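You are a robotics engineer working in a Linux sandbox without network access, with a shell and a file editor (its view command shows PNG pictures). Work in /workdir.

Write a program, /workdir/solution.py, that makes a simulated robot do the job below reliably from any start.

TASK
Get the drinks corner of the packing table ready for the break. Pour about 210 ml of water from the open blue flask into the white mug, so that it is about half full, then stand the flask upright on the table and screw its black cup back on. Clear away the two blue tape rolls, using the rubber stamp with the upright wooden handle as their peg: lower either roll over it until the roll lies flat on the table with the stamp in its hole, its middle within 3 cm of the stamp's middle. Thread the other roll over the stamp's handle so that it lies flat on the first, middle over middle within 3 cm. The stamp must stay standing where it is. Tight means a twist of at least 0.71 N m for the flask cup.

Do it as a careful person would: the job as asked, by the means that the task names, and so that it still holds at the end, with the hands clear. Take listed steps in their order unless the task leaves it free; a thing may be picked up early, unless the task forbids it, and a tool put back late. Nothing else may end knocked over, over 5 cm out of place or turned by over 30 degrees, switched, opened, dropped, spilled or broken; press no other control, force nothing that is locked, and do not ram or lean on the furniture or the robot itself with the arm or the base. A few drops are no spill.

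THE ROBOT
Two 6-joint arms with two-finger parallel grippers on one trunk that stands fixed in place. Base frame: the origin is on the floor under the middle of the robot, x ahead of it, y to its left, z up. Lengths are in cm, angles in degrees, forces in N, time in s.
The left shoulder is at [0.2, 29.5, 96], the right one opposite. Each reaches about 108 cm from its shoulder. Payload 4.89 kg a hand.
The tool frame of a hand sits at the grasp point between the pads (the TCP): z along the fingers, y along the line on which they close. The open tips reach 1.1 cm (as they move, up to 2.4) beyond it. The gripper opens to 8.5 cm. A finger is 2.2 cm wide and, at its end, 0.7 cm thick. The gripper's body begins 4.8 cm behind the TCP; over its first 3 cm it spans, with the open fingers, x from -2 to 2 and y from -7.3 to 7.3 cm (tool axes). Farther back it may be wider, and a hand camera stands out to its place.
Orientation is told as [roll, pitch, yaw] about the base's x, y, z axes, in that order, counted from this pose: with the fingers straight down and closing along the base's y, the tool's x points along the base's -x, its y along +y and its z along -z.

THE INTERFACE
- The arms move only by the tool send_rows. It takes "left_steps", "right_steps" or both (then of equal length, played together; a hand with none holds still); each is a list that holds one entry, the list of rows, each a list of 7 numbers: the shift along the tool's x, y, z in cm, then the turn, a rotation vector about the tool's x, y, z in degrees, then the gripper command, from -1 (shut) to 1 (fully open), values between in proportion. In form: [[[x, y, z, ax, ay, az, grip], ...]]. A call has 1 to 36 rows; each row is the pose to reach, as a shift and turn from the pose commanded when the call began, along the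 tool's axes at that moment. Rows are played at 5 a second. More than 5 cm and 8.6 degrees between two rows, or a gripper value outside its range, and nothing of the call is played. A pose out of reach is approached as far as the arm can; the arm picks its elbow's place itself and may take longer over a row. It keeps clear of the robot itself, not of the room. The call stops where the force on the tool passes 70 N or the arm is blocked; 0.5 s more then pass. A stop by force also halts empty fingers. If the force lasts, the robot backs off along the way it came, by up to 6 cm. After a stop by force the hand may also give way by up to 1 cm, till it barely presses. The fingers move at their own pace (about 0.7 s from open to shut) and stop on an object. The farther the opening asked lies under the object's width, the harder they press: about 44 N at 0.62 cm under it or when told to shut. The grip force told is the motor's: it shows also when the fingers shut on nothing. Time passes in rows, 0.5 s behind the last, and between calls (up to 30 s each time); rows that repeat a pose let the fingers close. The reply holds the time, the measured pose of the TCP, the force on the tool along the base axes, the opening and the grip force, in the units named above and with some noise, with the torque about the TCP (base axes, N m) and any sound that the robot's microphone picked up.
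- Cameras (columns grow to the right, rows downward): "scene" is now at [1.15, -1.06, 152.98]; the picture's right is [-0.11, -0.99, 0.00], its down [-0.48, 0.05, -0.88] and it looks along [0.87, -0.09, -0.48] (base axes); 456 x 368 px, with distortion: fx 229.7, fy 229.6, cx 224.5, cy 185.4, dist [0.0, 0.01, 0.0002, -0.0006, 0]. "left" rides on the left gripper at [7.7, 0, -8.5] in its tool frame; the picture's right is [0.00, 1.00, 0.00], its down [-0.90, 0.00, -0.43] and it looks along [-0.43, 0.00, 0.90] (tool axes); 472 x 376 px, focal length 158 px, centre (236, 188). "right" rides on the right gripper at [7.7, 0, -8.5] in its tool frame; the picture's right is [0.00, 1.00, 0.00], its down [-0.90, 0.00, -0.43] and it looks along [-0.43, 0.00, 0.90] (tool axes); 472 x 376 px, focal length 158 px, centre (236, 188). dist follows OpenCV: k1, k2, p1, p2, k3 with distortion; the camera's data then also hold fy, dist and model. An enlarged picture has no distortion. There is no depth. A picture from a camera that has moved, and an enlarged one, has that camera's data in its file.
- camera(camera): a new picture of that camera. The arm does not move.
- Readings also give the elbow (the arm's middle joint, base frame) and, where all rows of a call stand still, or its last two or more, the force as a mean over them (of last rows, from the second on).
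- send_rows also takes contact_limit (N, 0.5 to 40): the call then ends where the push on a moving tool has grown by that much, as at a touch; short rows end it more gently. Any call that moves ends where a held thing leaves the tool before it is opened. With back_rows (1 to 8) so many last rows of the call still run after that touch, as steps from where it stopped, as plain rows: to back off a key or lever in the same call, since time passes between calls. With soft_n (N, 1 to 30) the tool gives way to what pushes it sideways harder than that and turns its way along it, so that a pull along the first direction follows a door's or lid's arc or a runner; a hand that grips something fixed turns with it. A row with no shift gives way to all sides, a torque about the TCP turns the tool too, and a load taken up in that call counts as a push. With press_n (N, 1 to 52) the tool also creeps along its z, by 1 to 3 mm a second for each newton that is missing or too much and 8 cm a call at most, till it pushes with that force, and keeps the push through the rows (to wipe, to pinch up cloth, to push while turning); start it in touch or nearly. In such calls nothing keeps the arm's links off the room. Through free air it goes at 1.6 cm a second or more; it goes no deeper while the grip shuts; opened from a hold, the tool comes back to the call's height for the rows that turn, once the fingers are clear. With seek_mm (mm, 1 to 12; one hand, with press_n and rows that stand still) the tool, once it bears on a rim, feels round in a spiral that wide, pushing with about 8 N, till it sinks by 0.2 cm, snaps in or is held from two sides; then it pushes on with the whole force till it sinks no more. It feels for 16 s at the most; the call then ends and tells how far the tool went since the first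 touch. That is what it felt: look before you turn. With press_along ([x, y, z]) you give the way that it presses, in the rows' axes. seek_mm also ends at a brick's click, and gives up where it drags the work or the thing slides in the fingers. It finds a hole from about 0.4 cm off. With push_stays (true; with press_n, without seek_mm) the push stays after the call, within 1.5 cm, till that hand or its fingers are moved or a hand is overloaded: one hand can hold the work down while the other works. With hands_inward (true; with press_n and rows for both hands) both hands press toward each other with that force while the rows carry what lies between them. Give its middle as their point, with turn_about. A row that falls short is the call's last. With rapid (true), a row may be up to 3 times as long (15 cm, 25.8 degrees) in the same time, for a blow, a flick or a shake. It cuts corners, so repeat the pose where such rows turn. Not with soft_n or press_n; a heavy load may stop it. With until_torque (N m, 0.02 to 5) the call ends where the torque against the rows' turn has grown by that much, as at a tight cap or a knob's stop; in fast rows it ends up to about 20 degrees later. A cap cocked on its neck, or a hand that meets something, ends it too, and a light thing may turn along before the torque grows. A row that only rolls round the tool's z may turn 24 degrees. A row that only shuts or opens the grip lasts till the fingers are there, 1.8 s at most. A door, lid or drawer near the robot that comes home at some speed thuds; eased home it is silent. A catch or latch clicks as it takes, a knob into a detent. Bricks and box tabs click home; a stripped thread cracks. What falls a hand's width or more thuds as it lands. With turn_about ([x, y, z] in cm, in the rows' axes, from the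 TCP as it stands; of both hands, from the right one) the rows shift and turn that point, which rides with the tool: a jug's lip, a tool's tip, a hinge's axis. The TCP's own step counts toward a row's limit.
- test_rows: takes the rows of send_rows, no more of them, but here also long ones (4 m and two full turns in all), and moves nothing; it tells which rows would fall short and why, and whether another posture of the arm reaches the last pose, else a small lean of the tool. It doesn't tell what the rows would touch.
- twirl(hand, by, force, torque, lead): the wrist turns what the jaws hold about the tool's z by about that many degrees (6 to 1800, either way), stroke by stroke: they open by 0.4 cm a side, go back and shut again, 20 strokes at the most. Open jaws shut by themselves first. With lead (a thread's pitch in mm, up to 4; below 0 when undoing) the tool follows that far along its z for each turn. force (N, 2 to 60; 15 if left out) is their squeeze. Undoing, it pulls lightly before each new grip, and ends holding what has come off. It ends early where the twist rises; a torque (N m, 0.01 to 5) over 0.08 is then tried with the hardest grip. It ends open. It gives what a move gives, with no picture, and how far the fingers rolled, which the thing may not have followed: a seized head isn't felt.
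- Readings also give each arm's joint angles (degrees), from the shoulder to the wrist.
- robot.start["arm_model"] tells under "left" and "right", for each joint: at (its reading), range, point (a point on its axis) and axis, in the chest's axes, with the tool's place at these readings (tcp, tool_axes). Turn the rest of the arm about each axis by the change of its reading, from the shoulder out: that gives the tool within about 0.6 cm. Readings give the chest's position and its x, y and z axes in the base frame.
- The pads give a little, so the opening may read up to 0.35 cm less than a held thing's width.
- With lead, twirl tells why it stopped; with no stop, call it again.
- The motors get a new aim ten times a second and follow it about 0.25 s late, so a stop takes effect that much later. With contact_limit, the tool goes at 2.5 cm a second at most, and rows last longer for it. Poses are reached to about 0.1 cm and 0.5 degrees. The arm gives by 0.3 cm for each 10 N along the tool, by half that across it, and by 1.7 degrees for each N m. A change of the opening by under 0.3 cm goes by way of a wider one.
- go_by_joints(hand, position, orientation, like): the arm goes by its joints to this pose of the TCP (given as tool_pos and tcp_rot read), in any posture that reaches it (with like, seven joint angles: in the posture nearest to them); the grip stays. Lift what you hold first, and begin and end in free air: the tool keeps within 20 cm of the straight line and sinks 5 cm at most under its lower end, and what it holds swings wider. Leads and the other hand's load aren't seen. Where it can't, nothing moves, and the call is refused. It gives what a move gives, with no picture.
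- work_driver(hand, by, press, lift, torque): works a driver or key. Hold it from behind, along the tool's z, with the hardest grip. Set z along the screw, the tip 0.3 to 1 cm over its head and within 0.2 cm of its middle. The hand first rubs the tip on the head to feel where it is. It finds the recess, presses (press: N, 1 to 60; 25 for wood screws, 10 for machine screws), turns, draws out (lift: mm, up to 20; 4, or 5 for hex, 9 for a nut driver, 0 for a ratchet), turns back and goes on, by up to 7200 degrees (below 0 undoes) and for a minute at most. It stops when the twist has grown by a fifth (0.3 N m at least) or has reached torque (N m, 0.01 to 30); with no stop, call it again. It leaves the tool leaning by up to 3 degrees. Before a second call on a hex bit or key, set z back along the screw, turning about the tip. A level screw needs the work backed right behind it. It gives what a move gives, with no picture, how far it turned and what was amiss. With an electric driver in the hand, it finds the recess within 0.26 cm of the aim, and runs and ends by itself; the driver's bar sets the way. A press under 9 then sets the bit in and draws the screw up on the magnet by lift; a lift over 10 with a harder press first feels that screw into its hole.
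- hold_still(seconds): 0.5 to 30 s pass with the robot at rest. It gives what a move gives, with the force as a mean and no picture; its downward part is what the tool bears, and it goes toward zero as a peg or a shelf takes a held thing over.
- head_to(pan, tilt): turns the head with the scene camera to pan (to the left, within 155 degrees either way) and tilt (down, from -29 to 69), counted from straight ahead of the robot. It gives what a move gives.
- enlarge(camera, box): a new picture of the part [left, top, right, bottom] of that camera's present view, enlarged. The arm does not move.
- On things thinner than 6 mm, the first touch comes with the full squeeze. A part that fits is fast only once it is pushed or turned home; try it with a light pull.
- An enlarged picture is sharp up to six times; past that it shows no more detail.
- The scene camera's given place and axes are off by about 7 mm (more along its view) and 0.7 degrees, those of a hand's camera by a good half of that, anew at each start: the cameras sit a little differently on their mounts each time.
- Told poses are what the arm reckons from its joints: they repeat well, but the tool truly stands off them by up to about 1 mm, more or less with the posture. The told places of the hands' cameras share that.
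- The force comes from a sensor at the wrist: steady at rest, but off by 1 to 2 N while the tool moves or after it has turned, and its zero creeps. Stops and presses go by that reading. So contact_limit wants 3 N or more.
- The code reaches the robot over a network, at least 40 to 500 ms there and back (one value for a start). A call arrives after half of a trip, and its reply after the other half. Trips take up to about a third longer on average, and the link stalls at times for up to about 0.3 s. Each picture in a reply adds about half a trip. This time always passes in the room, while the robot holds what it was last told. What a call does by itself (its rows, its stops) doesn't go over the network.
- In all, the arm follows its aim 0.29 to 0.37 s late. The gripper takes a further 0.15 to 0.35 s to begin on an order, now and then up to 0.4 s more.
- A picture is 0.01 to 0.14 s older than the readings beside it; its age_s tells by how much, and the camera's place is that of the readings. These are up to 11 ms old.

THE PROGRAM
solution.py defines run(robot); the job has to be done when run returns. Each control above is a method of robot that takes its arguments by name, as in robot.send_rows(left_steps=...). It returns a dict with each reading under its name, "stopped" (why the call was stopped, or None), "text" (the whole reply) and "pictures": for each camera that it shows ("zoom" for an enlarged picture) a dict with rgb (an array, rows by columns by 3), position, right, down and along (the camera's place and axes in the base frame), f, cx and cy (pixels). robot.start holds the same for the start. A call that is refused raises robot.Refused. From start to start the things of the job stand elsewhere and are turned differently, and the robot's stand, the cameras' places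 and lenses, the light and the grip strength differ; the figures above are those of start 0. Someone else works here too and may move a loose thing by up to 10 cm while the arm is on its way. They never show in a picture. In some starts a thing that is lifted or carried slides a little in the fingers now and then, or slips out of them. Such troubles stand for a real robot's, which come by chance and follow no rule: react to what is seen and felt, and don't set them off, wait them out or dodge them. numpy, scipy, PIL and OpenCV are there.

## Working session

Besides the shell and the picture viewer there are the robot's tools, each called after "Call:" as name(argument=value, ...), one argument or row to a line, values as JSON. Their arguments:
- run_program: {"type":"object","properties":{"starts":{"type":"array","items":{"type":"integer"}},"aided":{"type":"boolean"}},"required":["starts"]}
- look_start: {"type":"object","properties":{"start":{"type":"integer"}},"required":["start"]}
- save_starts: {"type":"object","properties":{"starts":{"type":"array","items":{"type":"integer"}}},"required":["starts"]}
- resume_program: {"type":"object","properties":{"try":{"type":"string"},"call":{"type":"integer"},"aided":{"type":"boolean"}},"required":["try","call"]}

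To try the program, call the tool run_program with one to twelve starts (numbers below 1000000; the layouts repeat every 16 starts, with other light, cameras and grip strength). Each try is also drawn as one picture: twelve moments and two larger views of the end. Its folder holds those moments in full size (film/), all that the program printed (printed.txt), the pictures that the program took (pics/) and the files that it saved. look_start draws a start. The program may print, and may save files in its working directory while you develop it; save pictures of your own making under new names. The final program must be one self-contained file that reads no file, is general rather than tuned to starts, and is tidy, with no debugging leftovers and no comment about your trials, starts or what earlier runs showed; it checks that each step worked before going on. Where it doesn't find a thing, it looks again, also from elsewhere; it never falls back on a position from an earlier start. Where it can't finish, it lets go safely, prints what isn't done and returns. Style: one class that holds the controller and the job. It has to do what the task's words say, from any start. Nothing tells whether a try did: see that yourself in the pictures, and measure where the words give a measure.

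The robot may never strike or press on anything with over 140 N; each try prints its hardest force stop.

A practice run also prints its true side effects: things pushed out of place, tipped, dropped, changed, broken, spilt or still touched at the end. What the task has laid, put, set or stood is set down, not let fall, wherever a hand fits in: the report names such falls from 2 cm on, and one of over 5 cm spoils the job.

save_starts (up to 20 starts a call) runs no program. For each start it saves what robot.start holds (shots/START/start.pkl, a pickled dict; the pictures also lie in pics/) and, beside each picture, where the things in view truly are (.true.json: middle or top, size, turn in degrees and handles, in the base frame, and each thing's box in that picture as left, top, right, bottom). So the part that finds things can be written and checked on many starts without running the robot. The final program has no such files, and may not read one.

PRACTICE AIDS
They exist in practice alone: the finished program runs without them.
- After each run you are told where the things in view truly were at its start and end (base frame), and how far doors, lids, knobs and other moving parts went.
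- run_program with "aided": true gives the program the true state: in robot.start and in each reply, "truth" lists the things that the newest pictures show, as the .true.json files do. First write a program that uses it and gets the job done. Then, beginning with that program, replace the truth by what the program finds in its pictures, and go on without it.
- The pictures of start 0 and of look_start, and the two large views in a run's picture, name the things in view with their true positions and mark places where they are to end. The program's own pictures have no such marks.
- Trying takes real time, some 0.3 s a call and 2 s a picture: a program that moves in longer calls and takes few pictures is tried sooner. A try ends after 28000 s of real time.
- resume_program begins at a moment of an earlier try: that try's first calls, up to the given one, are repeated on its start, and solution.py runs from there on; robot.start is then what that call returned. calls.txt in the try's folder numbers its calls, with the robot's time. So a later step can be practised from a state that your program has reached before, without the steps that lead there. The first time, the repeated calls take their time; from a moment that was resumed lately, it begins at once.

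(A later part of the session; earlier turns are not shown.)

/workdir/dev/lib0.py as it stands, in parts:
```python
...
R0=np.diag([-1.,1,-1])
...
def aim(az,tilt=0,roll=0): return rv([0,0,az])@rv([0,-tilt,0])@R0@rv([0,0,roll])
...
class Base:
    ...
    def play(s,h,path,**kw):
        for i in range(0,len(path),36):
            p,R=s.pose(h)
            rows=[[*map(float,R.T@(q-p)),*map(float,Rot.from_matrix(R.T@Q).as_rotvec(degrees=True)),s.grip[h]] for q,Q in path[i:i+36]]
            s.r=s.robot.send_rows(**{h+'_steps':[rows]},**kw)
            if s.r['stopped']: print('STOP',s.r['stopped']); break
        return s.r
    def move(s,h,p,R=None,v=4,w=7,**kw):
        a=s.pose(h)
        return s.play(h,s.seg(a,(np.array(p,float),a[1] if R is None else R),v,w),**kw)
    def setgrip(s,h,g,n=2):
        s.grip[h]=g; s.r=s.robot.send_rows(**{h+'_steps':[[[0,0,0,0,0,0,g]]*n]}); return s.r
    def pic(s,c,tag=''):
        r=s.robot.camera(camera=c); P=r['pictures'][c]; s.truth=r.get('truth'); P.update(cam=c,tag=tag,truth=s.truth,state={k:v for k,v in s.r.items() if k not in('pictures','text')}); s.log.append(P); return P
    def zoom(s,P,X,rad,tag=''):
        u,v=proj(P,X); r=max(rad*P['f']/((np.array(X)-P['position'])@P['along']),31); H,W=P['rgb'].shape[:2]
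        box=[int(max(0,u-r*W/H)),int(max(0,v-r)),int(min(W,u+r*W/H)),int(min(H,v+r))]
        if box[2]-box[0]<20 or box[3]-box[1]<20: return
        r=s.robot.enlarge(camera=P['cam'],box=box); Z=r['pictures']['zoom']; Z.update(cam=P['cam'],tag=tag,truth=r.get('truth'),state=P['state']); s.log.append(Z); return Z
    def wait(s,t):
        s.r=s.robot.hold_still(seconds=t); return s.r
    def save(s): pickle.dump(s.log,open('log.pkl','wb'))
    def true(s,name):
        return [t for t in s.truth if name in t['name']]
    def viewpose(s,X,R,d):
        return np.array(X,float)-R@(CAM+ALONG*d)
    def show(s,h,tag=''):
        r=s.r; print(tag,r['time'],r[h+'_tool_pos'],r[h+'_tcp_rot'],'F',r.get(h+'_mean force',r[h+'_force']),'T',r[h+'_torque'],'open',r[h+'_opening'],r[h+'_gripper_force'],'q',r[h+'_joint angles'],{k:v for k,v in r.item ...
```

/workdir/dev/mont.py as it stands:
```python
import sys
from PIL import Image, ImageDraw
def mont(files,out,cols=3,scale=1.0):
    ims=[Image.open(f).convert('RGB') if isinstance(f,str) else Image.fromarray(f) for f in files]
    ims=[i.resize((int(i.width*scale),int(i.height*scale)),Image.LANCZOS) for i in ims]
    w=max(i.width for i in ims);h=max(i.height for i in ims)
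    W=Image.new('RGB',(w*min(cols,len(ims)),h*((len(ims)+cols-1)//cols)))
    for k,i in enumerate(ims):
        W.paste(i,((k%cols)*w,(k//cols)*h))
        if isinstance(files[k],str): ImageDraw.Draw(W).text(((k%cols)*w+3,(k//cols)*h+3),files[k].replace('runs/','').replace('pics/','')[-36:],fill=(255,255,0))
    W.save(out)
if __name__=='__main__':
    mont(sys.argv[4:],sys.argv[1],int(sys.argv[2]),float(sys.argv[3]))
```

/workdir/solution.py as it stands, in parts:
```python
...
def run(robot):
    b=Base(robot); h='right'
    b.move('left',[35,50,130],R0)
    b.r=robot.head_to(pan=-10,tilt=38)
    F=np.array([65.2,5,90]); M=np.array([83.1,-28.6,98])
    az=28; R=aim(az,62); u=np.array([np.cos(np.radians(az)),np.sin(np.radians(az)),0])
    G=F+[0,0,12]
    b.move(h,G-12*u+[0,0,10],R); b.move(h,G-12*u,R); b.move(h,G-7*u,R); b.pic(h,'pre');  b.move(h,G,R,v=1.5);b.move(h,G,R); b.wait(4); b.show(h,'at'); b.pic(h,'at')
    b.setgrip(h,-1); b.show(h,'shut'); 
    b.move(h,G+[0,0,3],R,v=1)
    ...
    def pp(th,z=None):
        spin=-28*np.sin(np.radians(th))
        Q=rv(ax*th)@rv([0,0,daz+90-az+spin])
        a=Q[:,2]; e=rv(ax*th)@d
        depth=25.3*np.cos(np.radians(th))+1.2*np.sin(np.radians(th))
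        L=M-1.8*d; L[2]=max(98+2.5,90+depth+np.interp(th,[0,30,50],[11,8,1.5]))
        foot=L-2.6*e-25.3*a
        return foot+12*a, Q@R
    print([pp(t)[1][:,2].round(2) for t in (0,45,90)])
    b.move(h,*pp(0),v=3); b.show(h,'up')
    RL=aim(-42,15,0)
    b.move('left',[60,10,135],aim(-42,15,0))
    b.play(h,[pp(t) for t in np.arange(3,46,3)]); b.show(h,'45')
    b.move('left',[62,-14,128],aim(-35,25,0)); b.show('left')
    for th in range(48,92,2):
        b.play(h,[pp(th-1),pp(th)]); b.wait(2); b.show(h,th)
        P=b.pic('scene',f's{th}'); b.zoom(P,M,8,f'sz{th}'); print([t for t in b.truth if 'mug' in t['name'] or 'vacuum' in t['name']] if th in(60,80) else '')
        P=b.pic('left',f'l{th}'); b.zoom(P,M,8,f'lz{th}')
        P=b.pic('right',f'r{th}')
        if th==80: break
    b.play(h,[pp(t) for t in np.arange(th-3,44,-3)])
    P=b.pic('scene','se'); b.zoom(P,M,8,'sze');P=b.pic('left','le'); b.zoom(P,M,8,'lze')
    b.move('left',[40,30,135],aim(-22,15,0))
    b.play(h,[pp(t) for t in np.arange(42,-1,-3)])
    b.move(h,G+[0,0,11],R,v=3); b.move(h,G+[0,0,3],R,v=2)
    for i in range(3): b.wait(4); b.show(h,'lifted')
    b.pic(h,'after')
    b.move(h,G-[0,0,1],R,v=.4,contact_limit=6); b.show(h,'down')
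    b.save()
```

```bash
cd /workdir; head -12 runs/006_start0/printed.txt | cut -c1-200; cat > dev/tags.py <<'E'
import pickle,sys
sys.path.insert(0,'/workdir/dev')
from mont import mont
L=pickle.load(open(sys.argv[1]+'/log.pkl','rb'))
D={p['tag']:p for p in L}
mont([D[t]['rgb'] for t in sys.argv[3:]],'/tmp/m.png',int(sys.argv[2]))
E
python3 dev/tags.py runs/006_start0 4 pre lifted r60 r80 s80 l80 sz72 lz72 sz80 lz80 sze lze
```

```text
at 16.4 [65.19, 5.06, 102.01] [-0.1, -62.0, 28.5] F [-0.25, -0.17, -1.53] T [0.21, -0.17, -0.01] open 8.51 0.0 q [28.2, 30.0, 0.0, 106.2, 198.2, 89.8, -0.1] {}
shut 18.8 [65.2, 5.01, 102.03] [0.0, -62.0, 28.5] F [-0.21, -0.55, -1.38] T [0.21, -0.19, -0.04] open 7.4 43.3 q [28.2, 29.9, 0.0, 106.3, 198.2, 89.8, -0.1] {}
lifted 24.6 [65.21, 4.98, 104.96] [0.8, -62.1, 27.2] F [-0.29, -0.55, -8.01] T [0.22, -0.18, 0.0] open 7.4 43.2 q [28.3, 27.1, 0.0, 105.3, 194.5, 90.1, 0.5] {}
lifted 29.2 [65.21, 4.98, 104.96] [0.8, -62.1, 27.2] F [-0.2, -0.42, -7.99] T [0.17, -0.1, 0.0] open 7.4 43.7 q [28.3, 27.1, 0.0, 105.3, 194.5, 90.1, 0.5] {}
lifted 33.8 [65.21, 4.98, 104.96] [0.8, -62.1, 27.2] F [-0.08, -0.18, -8.02] T [0.18, -0.14, -0.01] open 7.4 43.3 q [28.3, 27.1, 0.0, 105.3, 194.5, 90.1, 0.5] {}
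[array([ 0.84,  0.27, -0.47]), array([ 0.75,  0.37, -0.54]), array([ 0.6 ,  0.69, -0.41])]
up 38.6 [81.81, -24.38, 113.19] [-0.5, -62.3, 18.5] F [-0.2, -0.1, -7.7] T [0.13, -0.13, -0.04] open 7.4 43.5 q [-2.4, 22.2, 0.0, 97.9, 180.8, 72.1, -10.1] {}
45 45.4 [79.07, -16.15, 104.32] [50.4, -30.6, -40.6] F [-0.8, 0.0, -7.3] T [-0.13, -0.23, -0.12] open 7.4 43.6 q [3.5, 27.1, 0.0, 101.3, 182.9, 70.8, 39.3] {}
 47.4 [61.92, -14.03, 127.96] [0.0, -24.7, -35.0] F [-1.4, 0.2, 0.1] T [0.0, -0.13, 0.06] open 8.51 0.0 q [35.4, 31.1, 0.0, 38.9, 94.7, 90.2, 0.3] {}
48 51.1 [78.98, -15.83, 103.04] [51.6, -27.8, -42.2] F [-1.04, 0.13, -6.89] T [-0.17, -0.21, -0.14] open 7.4 43.8 q [3.6, 28.2, 0.0, 101.8, 184.2, 70.2, 42.3] {}

50 55.1 [78.88, -15.63, 102.12] [52.5, -26.2, -43.1] F [-1.14, 0.03, -6.63] T [-0.18, -0.19, -0.12] open 7.4 42.7 q [3.5, 29.1, 0.0, 102.3, 185.6, 69.6, 44.1] {}
```

View /tmp/m.png

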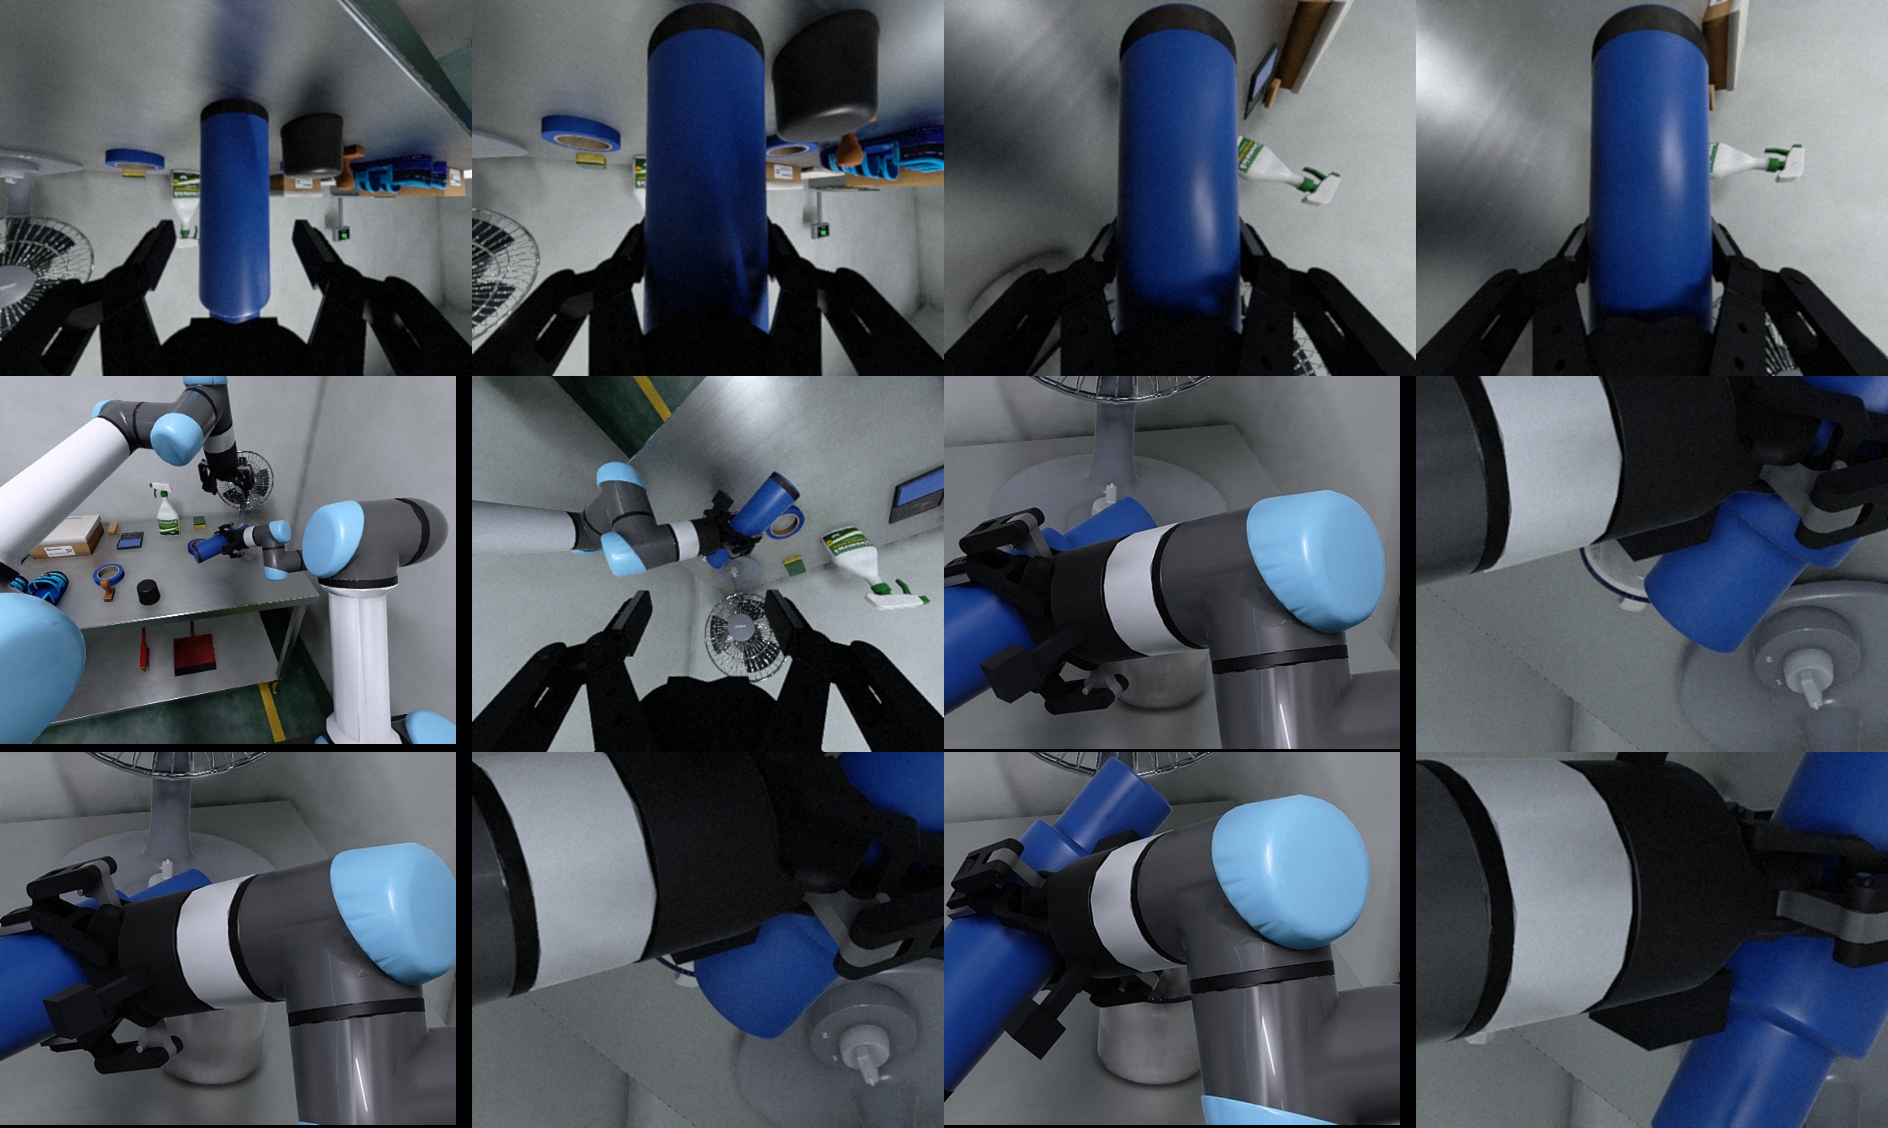

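```bash
cd /workdir; python3 - <<'E'
s=open('solution.py').read()
s=s.replace("    b=Base(robot); h='right'","    sys.stdout=open('out.txt','w',buffering=1); b=Base(robot); h='right'")
s=s.replace("daz=-72","daz=-90").replace("spin=-28*np.sin(np.radians(th))","spin=-60*np.sin(np.radians(min(th*1.3,90)))")
s=s.replace("b.move('left',[62,-14,128],aim(-35,25,0))","b.move('left',[55,-8,132],aim(-40,30,0))").replace("b.move('left',[60,10,135],aim(-42,15,0))","b.move('left',[50,20,135],aim(-42,15,0))")
s=s.replace("b.move('left',[55,-8,132],aim(-40,30,0)); b.show('left')","b.play(h,[pp(t) for t in np.arange(48,76,3)])")
s=s.replace("range(48,92,2)","range(76,92,1)").replace("[pp(th-1),pp(th)]","[pp(th-.5),pp(th)]").replace("if th==80: break","if th==89: break").replace("b.wait(2)","b.wait(3)")
s=s.replace("    b.move('left',[40,30,135],aim(-22,15,0))\n","""    b.move('left',[40,30,135],aim(-22,15,0))
    p,Q=pp(46); b.move(h,p+[0,0,14],Q)
    for k,o in enumerate([(-4,-14,14),(-8,-20,14)]):
        b.move(h,p+o,Q); b.wait(1); P=b.pic(h,f'o{k}'); b.zoom(P,M,7,f'oz{k}')
    b.move(h,p+[0,0,14],Q)
    b.move(h,p,Q)
""")
s=s.replace("    b.save()","""    b.setgrip(h,1); b.move(h,G-10*u,R); b.move(h,G-10*u+[0,0,25],R)
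    P=b.pic('scene','sf'); b.zoom(P,M,7,'szf')
    for k,(az,tilt) in enumerate([(10,20),(10,5),(10,-20)]):
        R=aim(az,tilt); p=b.viewpose(M,R,25); b.move(h,[p[0],p[1],125],R); b.move(h,p,R); b.wait(.5); P=b.pic(h,f'f{k}'); b.zoom(P,M,6,f'fz{k}')
    print(b.truth)
    b.save()""")
open('solution.py','w').write(s)
E
```

```text
(no output)
```

Call:
run_program(
  starts=[0],
  aided=true,
)

```text
start 0: the program ran to its end; ended at 179 s after 164 calls; force stops 0; side effects: none; picture: runs/007_start0/film.png
truly, at the start (base frame, cm): vacuum flask middle [65.2, 5.0, 102.6], turned -88.0 degrees; enamel mug middle [83.1, -28.6, 94.0], turned -52.0 degrees; packing table top top [87.8, 48.0, 90.0], turned -90.0 degrees; masking tape middle [77.8, 31.8, 91.2], turned -110.0 degrees; masking tape middle [91.2, -5.9, 91.2], turned -98.0 degrees
truly, at the end (base frame, cm): vacuum flask middle [65.3, 4.9, 102.6], turned -88.0 degrees; enamel mug middle [83.1, -28.6, 94.0], turned -52.0 degrees; packing table top top [87.8, 48.0, 90.0], turned -90.0 degrees; masking tape middle [77.8, 31.8, 91.2], turned -110.0 degrees; masking tape middle [91.2, -5.9, 91.2], turned -98.0 degrees; desk fan vanes middle [102.9, -29.1, 116.5], turned to 0.0 degrees (shut 0.0, open 180.0); desk fan speed dial middle [100.1, -28.3, 94.7], turned to 0.0 degrees (shut 0.0, open 120.0); desk fan middle [106.9, -30.1, 109.9], turned -105.0 degrees
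truly, parts that move: spray bottle trigger turns from 0 (shut) to 20 (open) degrees: -0 at the start, -0 to -0 on the way, -0 at the end; desk fan vanes turns from 0 (shut) to 180 (open) degrees: 0 at the start, 0 to 0 on the way, 0 at the end; desk fan speed dial turns from 0 (shut) to 120 (open) degrees: 0 at the start, 0 to 0 on the way, 0 at the end
```

```bash
cd /workdir; grep -v '^$' runs/007_start0/out.txt | cut -c1-125; tail -1 runs/007_start0/out.txt | cut -c1-700; python3 dev/tags.py runs/007_start0 4 s85 sz82 sz85 sz87 sz89 o1 oz0 oz1 szf fz0 fz1 fz2
```

```text
at 16.3 [65.21, 5.03, 101.98] [1.3, -62.0, 26.7] F [-0.38, -0.17, -1.43] T [0.22, -0.19, 0.01] open 8.51 0.0 q [28.3, 30.0, 0
shut 18.7 [65.22, 5.01, 101.99] [1.3, -62.0, 26.7] F [-0.35, -0.38, -1.23] T [0.2, -0.18, -0.03] open 7.4 43.6 q [28.3, 30.0,
lifted 24.7 [65.23, 5.0, 105.04] [-0.2, -61.9, 28.5] F [-0.37, -0.55, -8.0] T [0.2, -0.14, 0.0] open 7.4 43.9 q [28.2, 26.9, 
lifted 29.3 [65.23, 5.0, 105.04] [-0.2, -61.9, 28.5] F [-0.19, -0.35, -7.95] T [0.16, -0.1, -0.02] open 7.4 43.5 q [28.2, 26.
lifted 33.8 [65.23, 5.01, 105.04] [-0.2, -61.9, 28.5] F [-0.08, -0.14, -7.96] T [0.19, -0.16, -0.01] open 7.4 43.3 q [28.2, 2
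[array([ 0.88,  0.  , -0.47]), array([ 0.55, -0.15, -0.82]), array([ 0.44,  0.47, -0.76])]
up 38.5 [83.16, -24.17, 113.03] [-0.2, -62.2, 0.2] F [-0.7, 0.3, -7.2] T [0.04, -0.09, -0.08] open 7.4 43.5 q [4.5, 25.1, 0.0
45 44.6 [83.12, -15.51, 104.34] [28.6, -21.7, -71.8] F [-2.2, 1.2, -5.3] T [-0.34, -0.23, -0.11] open 7.4 44.0 q [14.6, 33.6,
76 52.0 [83.09, -13.25, 99.83] [29.6, 10.6, -76.1] F [-1.77, 1.23, -5.71] T [-0.51, -0.26, -0.26] open 7.4 43.9 q [7.4, 34.2,
77 57.0 [83.14, -13.24, 100.01] [29.9, 11.3, -76.0] F [-1.91, 1.09, -5.8] T [-0.45, -0.27, -0.25] open 7.4 43.5 q [7.2, 34.1,
78 62.0 [83.04, -13.26, 100.31] [29.9, 12.3, -76.1] F [-1.74, 1.17, -5.3] T [-0.48, -0.23, -0.25] open 7.4 43.7 q [6.9, 33.8,
79 67.1 [83.15, -13.26, 100.48] [30.4, 13.3, -76.0] F [-2.0, 1.03, -5.53] T [-0.48, -0.28, -0.28] open 7.4 43.4 q [6.6, 33.8,
80 72.1 [83.07, -13.27, 100.8] [30.4, 14.5, -76.0] F [-1.6, 1.42, -5.85] T [-0.52, -0.24, -0.26] open 7.4 44.0 q [6.2, 33.5, 
[{'name': 'vacuum flask', 'centre': [83.1, -13.9, 100.9], 'size': [7.6, 7.6, 25.3], 'yaw': -179.0, 'tilt': 80, 'foot_top_z': 
81 77.1 [83.13, -13.25, 100.91] [31.0, 15.2, -75.8] F [-1.76, 1.34, -5.87] T [-0.5, -0.31, -0.32] open 7.4 43.7 q [6.0, 33.5,
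82 82.2 [83.12, -13.26, 101.33] [30.9, 16.2, -75.9] F [-1.58, 1.63, -5.83] T [-0.55, -0.23, -0.32] open 7.4 43.5 q [5.7, 33.3
83 87.2 [83.08, -13.27, 101.44] [31.4, 17.2, -75.7] F [-2.07, 1.31, -5.86] T [-0.45, -0.32, -0.31] open 7.4 43.9 q [5.4, 33.2
84 92.3 [83.06, -13.32, 101.65] [31.8, 18.0, -75.7] F [-1.4, 1.05, -5.72] T [-0.43, -0.21, -0.27] open 7.4 43.5 q [5.1, 32.9,
85 97.3 [83.14, -13.38, 101.93] [31.8, 19.4, -75.8] F [-1.82, 1.42, -5.0] T [-0.47, -0.27, -0.33] open 7.4 43.2 q [4.7, 32.9,
86 102.4 [83.12, -13.33, 102.16] [32.0, 20.0, -75.7] F [-1.9, 1.01, -4.77] T [-0.4, -0.27, -0.3] open 7.4 43.0 q [4.5, 32.8, 
87 107.4 [83.06, -13.39, 102.43] [32.1, 21.3, -75.3] F [-1.25, 1.23, -4.41] T [-0.42, -0.19, -0.27] open 7.4 43.5 q [4.1, 32.
88 112.4 [83.09, -13.42, 102.68] [32.7, 22.2, -75.2] F [-1.46, 1.44, -4.29] T [-0.42, -0.22, -0.28] open 7.4 43.2 q [3.8, 32.
89 117.5 [83.1, -13.46, 102.84] [32.9, 22.6, -75.3] F [-1.88, 1.28, -3.93] T [-0.44, -0.25, -0.33] open 7.4 43.6 q [3.6, 32.4
lifted 148.8 [65.19, 5.01, 104.99] [-0.2, -62.0, 28.5] F [-0.48, 0.02, -6.35] T [0.2, -0.19, -0.03] open 7.4 43.8 q [28.2, 27
lifted 153.4 [65.19, 5.0, 104.99] [-0.2, -62.0, 28.5] F [-0.26, 0.09, -6.08] T [0.18, -0.13, -0.01] open 7.4 43.6 q [28.2, 27
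lifted 157.9 [65.19, 5.0, 104.99] [-0.2, -62.0, 28.5] F [-0.13, -0.09, -5.98] T [0.16, -0.12, -0.03] open 7.4 42.9 q [28.2, 2
STOP stopped in row 10 (right hand): the force on the tool changed by as much as was asked; the commanded pose now lies on th
down 160.6 [65.2, 4.97, 102.02] [0.2, -62.0, 27.6] F [-0.1, 0.4, -2.9] T [0.07, 0.05, -0.02] open 7.4 43.7 q [28.4, 29.9, 0.0
[{'name': 'vacuum flask', 'centre': [65.3, 4.9, 102.6], 'size': [7.6, 7.6, 25.3], 'yaw': -88.0, 'tilt': 0, 'foot_top_z': [90.
[{'name': 'vacuum flask', 'centre': [65.3, 4.9, 102.6], 'size': [7.6, 7.6, 25.3], 'yaw': -88.0, 'tilt': 0, 'foot_top_z': [90.0, 115.3]}, {'name': 'enamel mug', 'centre': [83.1, -28.6, 94.0], 'size': [11.8, 8.6, 8.0], 'yaw': -52.0, 'tilt': 0, 'foot_top_z': [90.0, 98.0], 'handles': [[86.6, -33.1, 95.1]]}, {'name': 'packing table top', 'top': [87.8, 48.0, 90.0], 'size': [189.0, 67.6], 'yaw': -90.0}, {'name': 'masking tape', 'centre': [77.8, 31.8, 91.2], 'size': [11.2, 11.2, 2.5], 'yaw': -110.0, 'tilt': 0, 'foot_top_z': [90.0, 92.5]}, {'name': 'masking tape', 'centre': [91.2, -5.9, 91.2], 'size': [11.2, 11.2, 2.5], 'yaw': -98.0, 'tilt': 0, 'foot_top_z': [90.0, 92.5]}, {'name': 'desk fan vanes', 
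```

View /tmp/m.png

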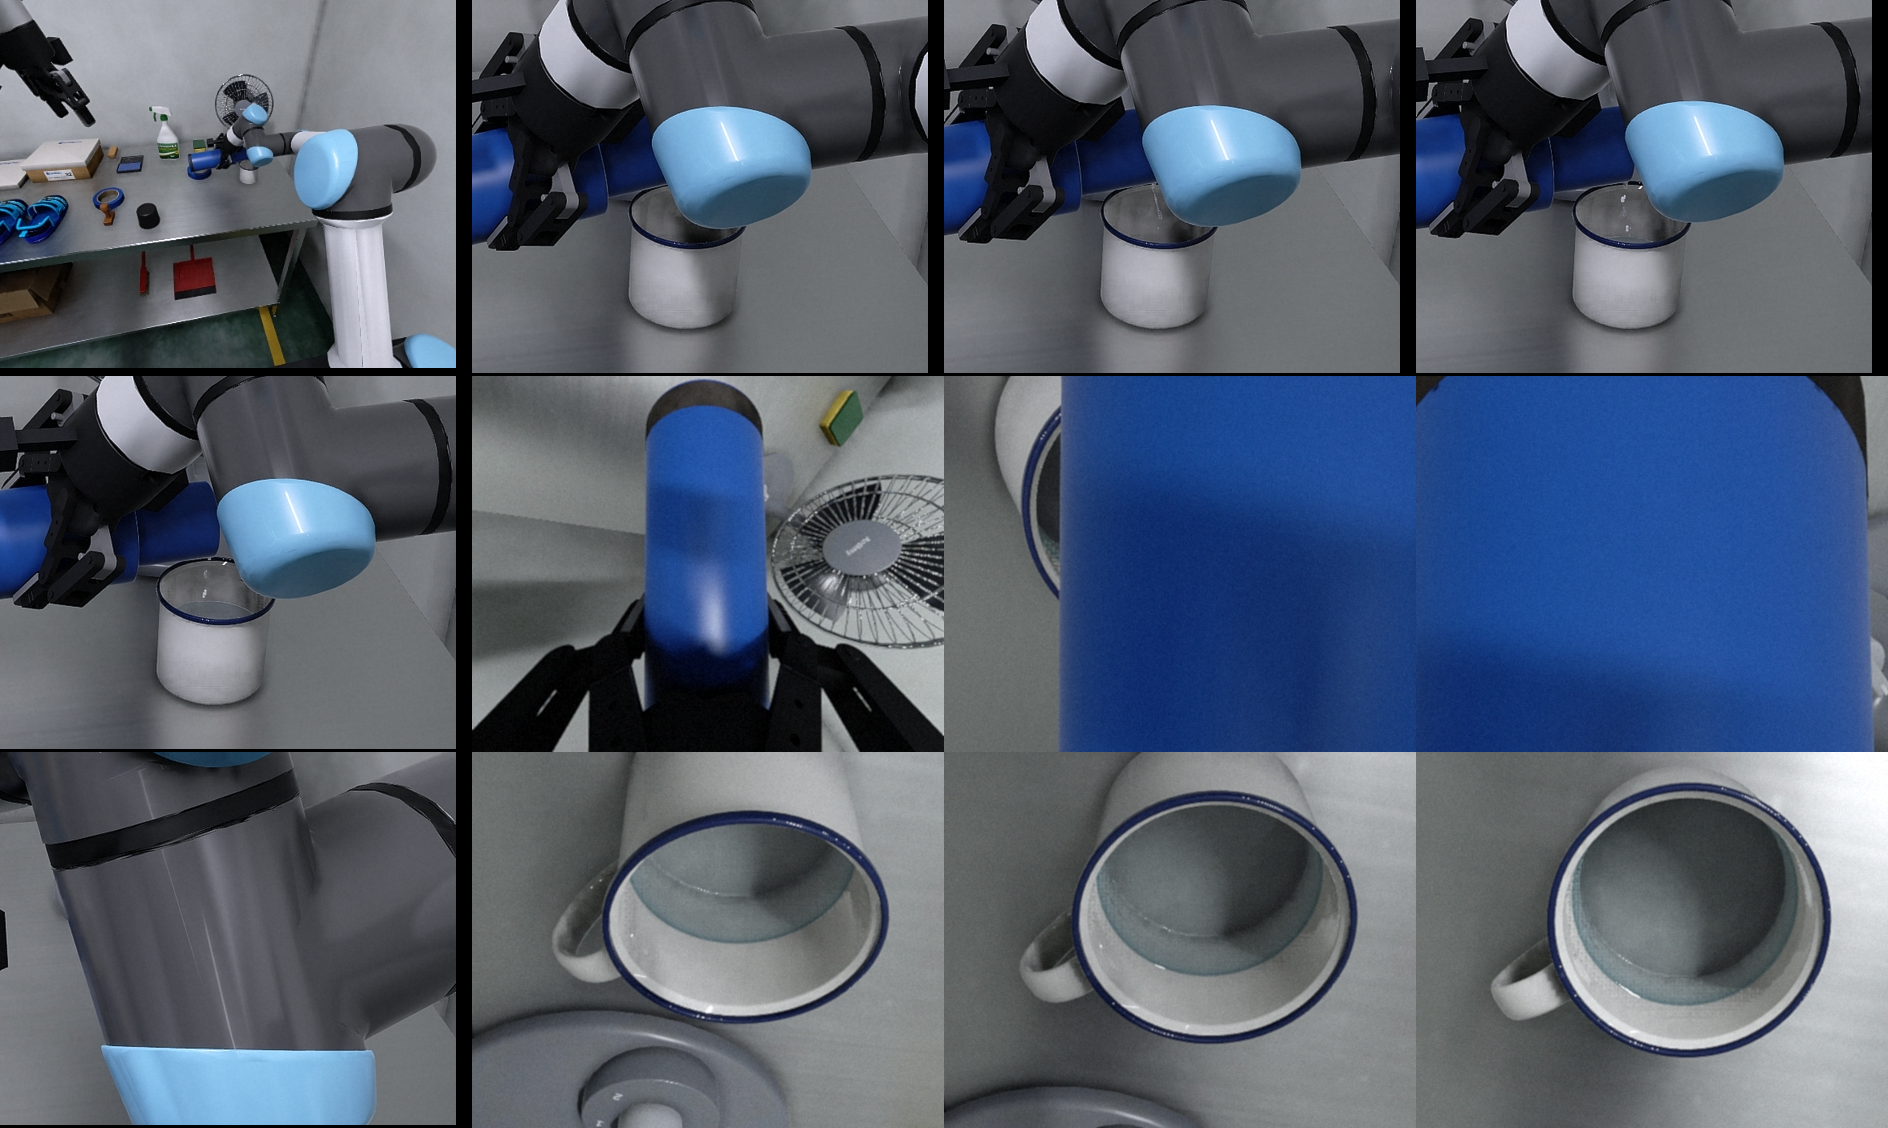

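```bash
cd /workdir; cat > dev/measure.py <<'E'
import numpy as np, cv2, pickle, sys
from scipy.spatial.transform import Rotation as Rot
from scipy.optimize import least_squares
from scipy import ndimage as ndi
sys.path.insert(0,'dev'); from mont import mont
L=pickle.load(open('runs/005_start0/log.pkl','rb'))
A=np.linspace(0,2*np.pi,120,endpoint=False)
def lathe(*pr): return np.vstack([np.c_[r*np.cos(A),r*np.sin(A),A*0+z] for z,r in pr])
def box(a,b,z0,z1,c=.2): return np.array([(sx*(a-c)+c*np.cos(t),sy*(b-c)+c*np.sin(t),z) for sx in(-1,1) for sy in(-1,1) for z in (z0,z1) for t in A[::10]])
P0=dict(fr=3.75,fz0=1.3,fz1=18.6,fz2=19.2,fr2=3.4,nr=2.7,nz=25.0,to=5.5,th=2.45,ti=4.05,mr=4.1,mz=7.8,c0=3.62,cz1=1.6,c1=3.6,cz2=2.2,c2=3.45,c3=3.2,c4=3.05,cz4=6.4,c5=2.7,cz5=6.6,
 sa=2.75,sb=1.35,sz0=.3,sz1=1.9,kr=1.58,kz=6.8,kt=.95,kzt=7.9,kn=.7)
def shapes(p):
    p=type('o',(),p)
    return dict(flask=('blue',[(lathe((p.fz0,p.fr),(p.fz1,p.fr),(p.fz2,p.fr2)),1),(lathe((19,p.nr),(p.nz,p.nr)),1)]),
     tape=('blue',[(lathe((0,p.to),(p.th,p.to)),1),(lathe((p.th,p.ti)),-1)]),
     mug=('rim',[(lathe((p.mz,p.mr)),0)]),
     cup=('dark',[(lathe((0,p.c0),(p.cz1,p.c1)),1),(lathe((p.cz2,p.c2),(6,p.c3),(p.cz4,p.c4),(p.cz5,p.c5)),1)]),
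     stamp=('wood',[(box(p.sa,p.sb,p.sz0,p.sz1),1),(lathe((3.8,p.kn),(p.kz,p.kr),(p.kzt,p.kt)),1)]))
POS=dict(flask=(65.2,5,90),mug=(83.1,-28.6,90),cup=(63,15,90),stamp=(66.2,29.3,90),tape=(77.8,31.8,90))
def colour(rgb,k):
    im=cv2.GaussianBlur(rgb.astype(np.float32),(0,0),1.); r,g,b=im[...,0],im[...,1],im[...,2]; s=r+g+b+30
    return dict(blue=(b-r)/s*2,wood=(r-b)/s*2,dark=-np.log(s)*.6,rim=-np.log(r+10)*.6)[k]
def cam(P,m):
    R=np.c_[P['right'],P['down'],P['along']]; return P['position']+R@m[:3], R@Rot.from_rotvec(m[3:6],degrees=True).as_matrix()
def proj(P,m,X):
    c,R=cam(P,m); d=(X-c)@R; return d[:,:2]/d[:,2:]*P['f']*(1+m[6]/100)+[P['cx']-OFF,P['cy']-OFF], d[:,2]
OFF=float(sys.argv[1]) if len(sys.argv)>1 else .5
names=list(P0); cams=['scene','left','right']
def unpack(x):
    return dict(zip(names,x[:len(names)])),{c:x[len(names)+7*i:len(names)+7*i+7] for i,c in enumerate(cams)},{k:np.array(v)+[*x[len(names)+21+2*i:len(names)+23+2*i],0] for i,(k,v) in enumerate(POS.items())}
x0=np.r_[list(P0.values()),np.zeros(31)]; x=x0.copy()
V=[P for P in L if P['tag'] in POS]
for rng in [1.5,1,.5,.3,.2,.15]:
    p,M,pos=unpack(x); S=shapes(p); obs=[]
    for P in V:
        k=P['tag']; col,parts=S[k]; C=colour(P['rgb'],col); hs=[]
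        for X,sg in parts:
            uv,z=proj(P,M[P['cam']],X+pos[k]); hs.append((uv,z,cv2.convexHull(uv.astype(np.float32),returnPoints=False)[:,0]))
        if min(h[1].min() for h in hs)<3: continue
        for j,((X,sg),(uv,z,h)) in enumerate(zip(parts,hs)):
            h2=np.roll(h,-1); e=uv[h2]-uv[h]; l=np.linalg.norm(e,axis=1); cs=np.r_[0,np.cumsum(l)]; t=np.arange(0,cs[-1],6); i=np.searchsorted(cs,t,'right')-1; f=(t-cs[i])/l[i]
            u=uv[h[i]]+f[:,None]*e[i]; n=np.c_[e[i,1],-e[i,0]]/l[i,None]; n*=np.sign(((u-uv.mean(0))*n).sum(1))[:,None]
            f=f*z[h[i]]/(f*z[h[i]]+(1-f)*z[h2[i]])
            keep=np.ones(len(u),bool); sc=P['f']/z.mean()
            if sg>0:
                for j2,(uv2,_,hh) in enumerate(hs):
                    if j2!=j and parts[j2][1]>0: keep&=np.array([cv2.pointPolygonTest(uv2[hh].astype(np.float32),tuple(map(float,q)),True)<-3 for q in u])
            o=np.arange(-rng*sc,rng*sc,.25); g=u[:,None]+o[None,:,None]*n[:,None]
            def smp(d): q=g+d*n[:,None]; return ndi.map_coordinates(C,[q[...,1],q[...,0]],order=1,cval=np.nan)
            r=(smp(-1.5)-smp(1.5))*sg if sg else (smp(-.1*sc)+smp(0)+smp(.1*sc))/3-.5*(smp(.4*sc)+smp(-.4*sc))
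            keep&=~np.isnan(r).any(1); r=np.nan_to_num(r); b=r.argmax(1); keep&=(r.max(1)>.15)&(b>0)&(b<len(o)-1)
            obs.append((P,k,j,h[i][keep],h2[i][keep],f[keep],n[keep],g[np.arange(len(b)),b][keep],sc,u[keep]))
    def res(x):
        p,M,pos=unpack(x); S=shapes(p); out=[]
        for P,k,j,a,b,f,n,u,sc,_ in obs:
            X=S[k][1][j][0]; Y=X[a]+f[:,None]*(X[b]-X[a])+pos[k]
            out.append(((proj(P,M[P['cam']],Y)[0]-u)*n).sum(1)/sc)
        w=np.r_[np.ones(len(names))*.1,np.ones(21)*.02,np.ones(10)*1]
        return np.concatenate(out+[(x-x0)*w])
    s=least_squares(res,x,loss='cauchy',f_scale=rng/6,max_nfev=12); x=s.x; print(rng,len(s.fun),np.median(abs(s.fun)))
p,M,pos=unpack(x); print({k:round(float(v),2) for k,v in p.items()}); print({k:v.round(2) for k,v in M.items()}); print({k:v.round(2) for k,v in pos.items()})
ims={}
for P,k,j,a,b,f,n,u,sc,u0 in obs:
    im=ims.setdefault(id(P),P['rgb'].copy())
    for q in u0: cv2.circle(im,tuple(int(round(v)) for v in q),1,(255,255,0),-1)
mont([ims[id(L[i])] for i in [1,60,23,13,36,46,53,66]],'/tmp/m.png',4)
E
time python3 dev/measure.py
```

```text
1.5 5339 0.03099266820216763
1 5446 0.02769465234671798
0.5 5421 0.0244098957956609
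0.3 5324 0.021487470497812255
0.2 5246 0.019695498046996898
0.15 5112 0.017994689117702287
{'fr': 3.67, 'fz0': 1.31, 'fz1': 18.6, 'fz2': 19.22, 'fr2': 3.69, 'nr': 2.64, 'nz': 25.35, 'to': 5.55, 'th': 2.55, 'ti': 4.15, 'mr': 4.37, 'mz': 7.75, 'c0': 3.71, 'cz1': 1.73, 'c1': 3.58, 'cz2': 2.32, 'c2': 3.56, 'c3': 3.37, 'c4': 3.17, 'cz4': 6.28, 'c5': 2.75, 'cz5': 6.6, 'sa': 2.75, 'sb': 1.36, 'sz0': 0.42, 'sz1': 1.8, 'kr': 1.55, 'kz': 6.59, 'kt': 1.14, 'kzt': 7.66, 'kn': 0.76}
{'scene': array([ 0.22, -0.48, -0.38,  0.42,  0.05,  0.27,  0.16]), 'left': array([ 0.03,  0.21,  0.17,  0.18, -0.06,  0.15, -0.23]), 'right': array([ 0.26, -0.27,  1.19, -0.12, -0.12,  0.14, -2.81])}
{'flask': array([65.31,  4.91, 90.  ]), 'mug': array([ 82.33, -27.47,  90.  ]), 'cup': array([63.17, 14.94, 90.  ]), 'stamp': array([66.35, 29.24, 90.  ]), 'tape': array([77.95, 31.75, 90.  ])}
real	0m27.898s
user	0m30.510s
sys	0m0.453s
```

View /tmp/m.png

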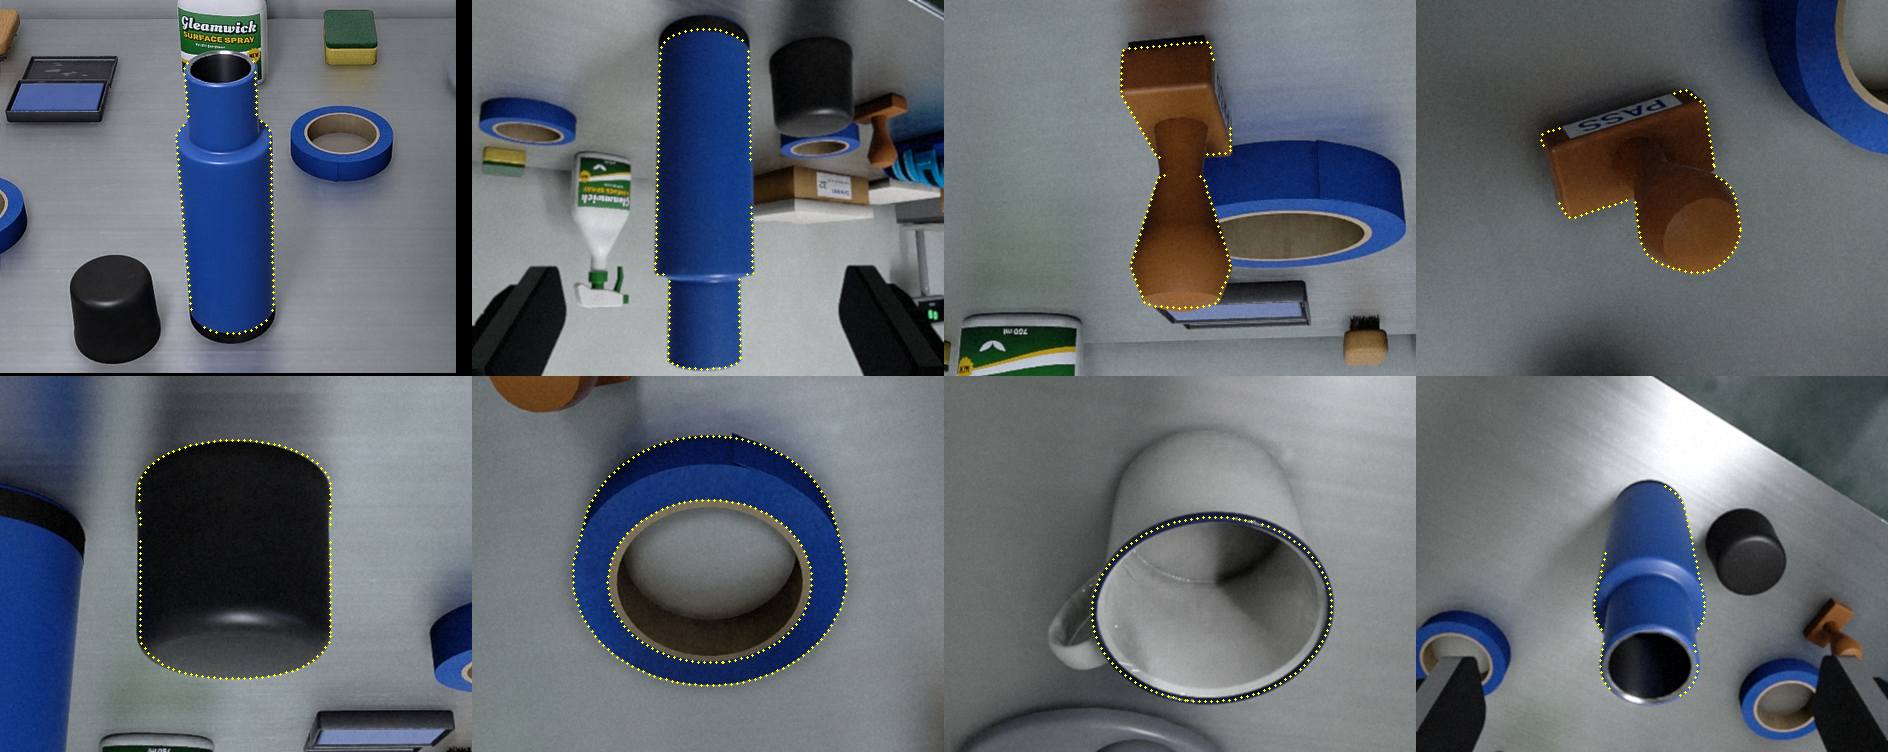

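```bash
cd /workdir; cat > solution.py <<'E'
import sys; sys.path.insert(0,'/workdir/dev')
from lib0 import *
def run(robot):
    sys.stdout=open('out.txt','w',buffering=1); b=Base(robot); h='right'
    b.move('left',[35,50,130],R0)
    b.r=robot.head_to(pan=0,tilt=38)
    F=np.array([65.2,5,90])
    az=28; R=aim(az,62); u=np.array([np.cos(np.radians(az)),np.sin(np.radians(az)),0])
    G=F+[0,0,12]
    b.move(h,G-12*u+[0,0,10],R); b.move(h,G-12*u,R); b.move(h,G-7*u,R);  b.move(h,G,R,v=1.5);b.move(h,G,R)
    b.setgrip(h,-1); b.move(h,G+[0,0,3],R,v=1)
    F=np.array([64,-2,90]);G=F+[0,0,12]
    b.move(h,G+[0,0,3],R,v=2);b.move(h,G+[0,0,1],R,v=2); b.move(h,G-[0,0,1],R,v=.4,contact_limit=8); b.show(h,'down')
    h='left'; C=np.array([63,15,90]); R=aim(-30)
    b.move(h,C+[-8,8,36],R); b.move(h,C+[0,0,20],R); b.move(h,C+[0,0,10],R); b.pic(h,'above'); b.move(h,C+[0,0,5],R,v=1.5); b.move(h,C+[0,0,5],R)
    b.setgrip(h,-1); b.show(h,'cup'); b.move(h,C+[0,0,33],R); b.wait(1); b.show(h,'up'); b.pic(h,'held')
    b.move(h,F+[0,0,33],R); b.move(h,F+[0,0,31.5],R);b.move(h,F+[0,0,31.5],R); b.pic(h,'over'); P=b.pic('scene','s0'); b.zoom(P,F+[0,0,25],10,'z0')
    b.move(h,F+[0,0,23],R,v=.4,contact_limit=5); b.wait(1); b.show(h,'on'); b.show('right');b.zoom(P,F+[0,0,25],10,'z1'); b.pic(h,'on'); print(b.true('flask'))
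    for i in range(4):
        b.r=robot.twirl(hand=h,by=720,force=30,torque=1.0,lead=3); b.show(h,'twirl'); b.show('right'); print(b.r['text'].split('time:')[0]);b.zoom(P,F+[0,0,25],10,f'z{i+2}'); b.pic(h,f't{i}');print(b.true('flask'))
        if 'twist' in b.r['text'] or b.r['stopped']: break
    b.setgrip(h,-1)
    b.r=robot.send_rows(left_steps=[[[0,0,0,0,0,k*1.,-1] for k in range(1,20)]],until_torque=0.9); b.show(h,'torque'); b.show('right'); b.wait(1); b.show(h); b.show('right')
    b.setgrip(h,1); b.move(h,F+[0,0,36]); b.move(h,[50,30,130],aim(-10)); b.setgrip('right',1); b.move('right',G-12*u); b.move('right',[40,-30,125],aim(20,20))
    P=b.pic('scene','s1'); b.zoom(P,F+[0,0,25],10,'ze'); print(b.true('flask'))
    T=np.array([77.8,31.8,90]); S=np.array([66.2,29.3,90])
    R=aim(0,35); off=np.array([0,-4.7,1.3])-R[:,2]*1.5
    b.grip[h]=-0.1
    b.move(h,T+off+[0,0,16],R); b.pic(h,'ta'); b.move(h,T+off+[0,0,4],R);b.pic(h,'tb'); b.show(h,'tb')
    b.move(h,T+off,R,v=1,contact_limit=5); b.show(h,'tc'); b.setgrip(h,-1); b.show(h,'tshut'); b.pic(h,'tc'); b.zoom(P,T+[0,0,4],12,'zt')
    b.move(h,T+off+[0,0,11],R,v=2); b.pic(h,'td'); print(b.true('tape'),b.true('stamp'))
    b.move(h,S+off+[0,0,11],R,v=2); b.pic(h,'te');b.move(h,S+off+[0,0,4],R,v=1); b.pic(h,'tf'); b.move(h,S+off-[0,0,.3],R,v=.5,contact_limit=4); b.show(h,'laid');b.pic(h,'tg');b.zoom(P,S+[0,0,4],12,'zs'); print(b.true('tape'),b.true('stamp'))
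    b.setgrip(h,-.35); b.show(h,'let'); b.move(h,S+off+[0,0,12],R,v=1); b.pic(h,'th');print(b.true('tape'),b.true('stamp'))
    b.save()
E
```

```text
(no output)
```

Call:
run_program(
  starts=[0],
  aided=true,
)

```text
start 0: the program ran to its end; ended at 120 s after 66 calls; force stops 0; side effects: none; picture: runs/008_start0/film.png
truly, at the start (base frame, cm): vacuum flask middle [65.2, 5.0, 102.6], turned -88.0 degrees; enamel mug middle [83.1, -28.6, 94.0], turned -52.0 degrees; packing table top top [87.8, 48.0, 90.0], turned -90.0 degrees; masking tape middle [77.8, 31.8, 91.2], turned -110.0 degrees; masking tape middle [91.2, -5.9, 91.2], turned -98.0 degrees
truly, at the end (base frame, cm): vacuum flask middle [63.9, -2.0, 102.6], turned -103.0 degrees; enamel mug middle [83.1, -28.6, 94.0], turned -52.0 degrees; packing table top top [87.8, 48.0, 90.0], turned -90.0 degrees; masking tape middle [66.4, 29.4, 91.2], turned -103.0 degrees; masking tape middle [91.2, -5.9, 91.2], turned -98.0 degrees; rubber stamp middle [66.6, 29.6, 93.9], turned -178.0 degrees; sandal strap middle [71.0, 50.9, 96.0], turned to -0.0 degrees (shut 0.0, open 125.0); flask cup middle [63.9, -2.0, 113.2], turned 170.0 degrees; sandal middle [69.0, 51.2, 93.8], turned -92.0 degrees; ink pad middle [104.4, 27.0, 90.8], turned -90.0 degrees; sandal strap middle [71.0, 65.4, 96.0], turned to -0.0 degrees (shut 0.0, open 125.0); sandal middle [69.0, 65.0, 93.8], turned -87.0 degrees
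truly, parts that move: sandal strap turns from 0 (shut) to 125 (open) degrees: -0 at the start, -0 to -0 on the way, -0 at the end; sandal strap turns from 0 (shut) to 125 (open) degrees: -0 at the start, -0 to -0 on the way, -0 at the end; sandal strap turns from 0 (shut) to 125 (open) degrees: -0 at the start, -0 to -0 on the way, -0 at the end; spray bottle trigger turns from 0 (shut) to 20 (open) degrees: -0 at the start, -0 to -0 on the way, -0 at the end
```

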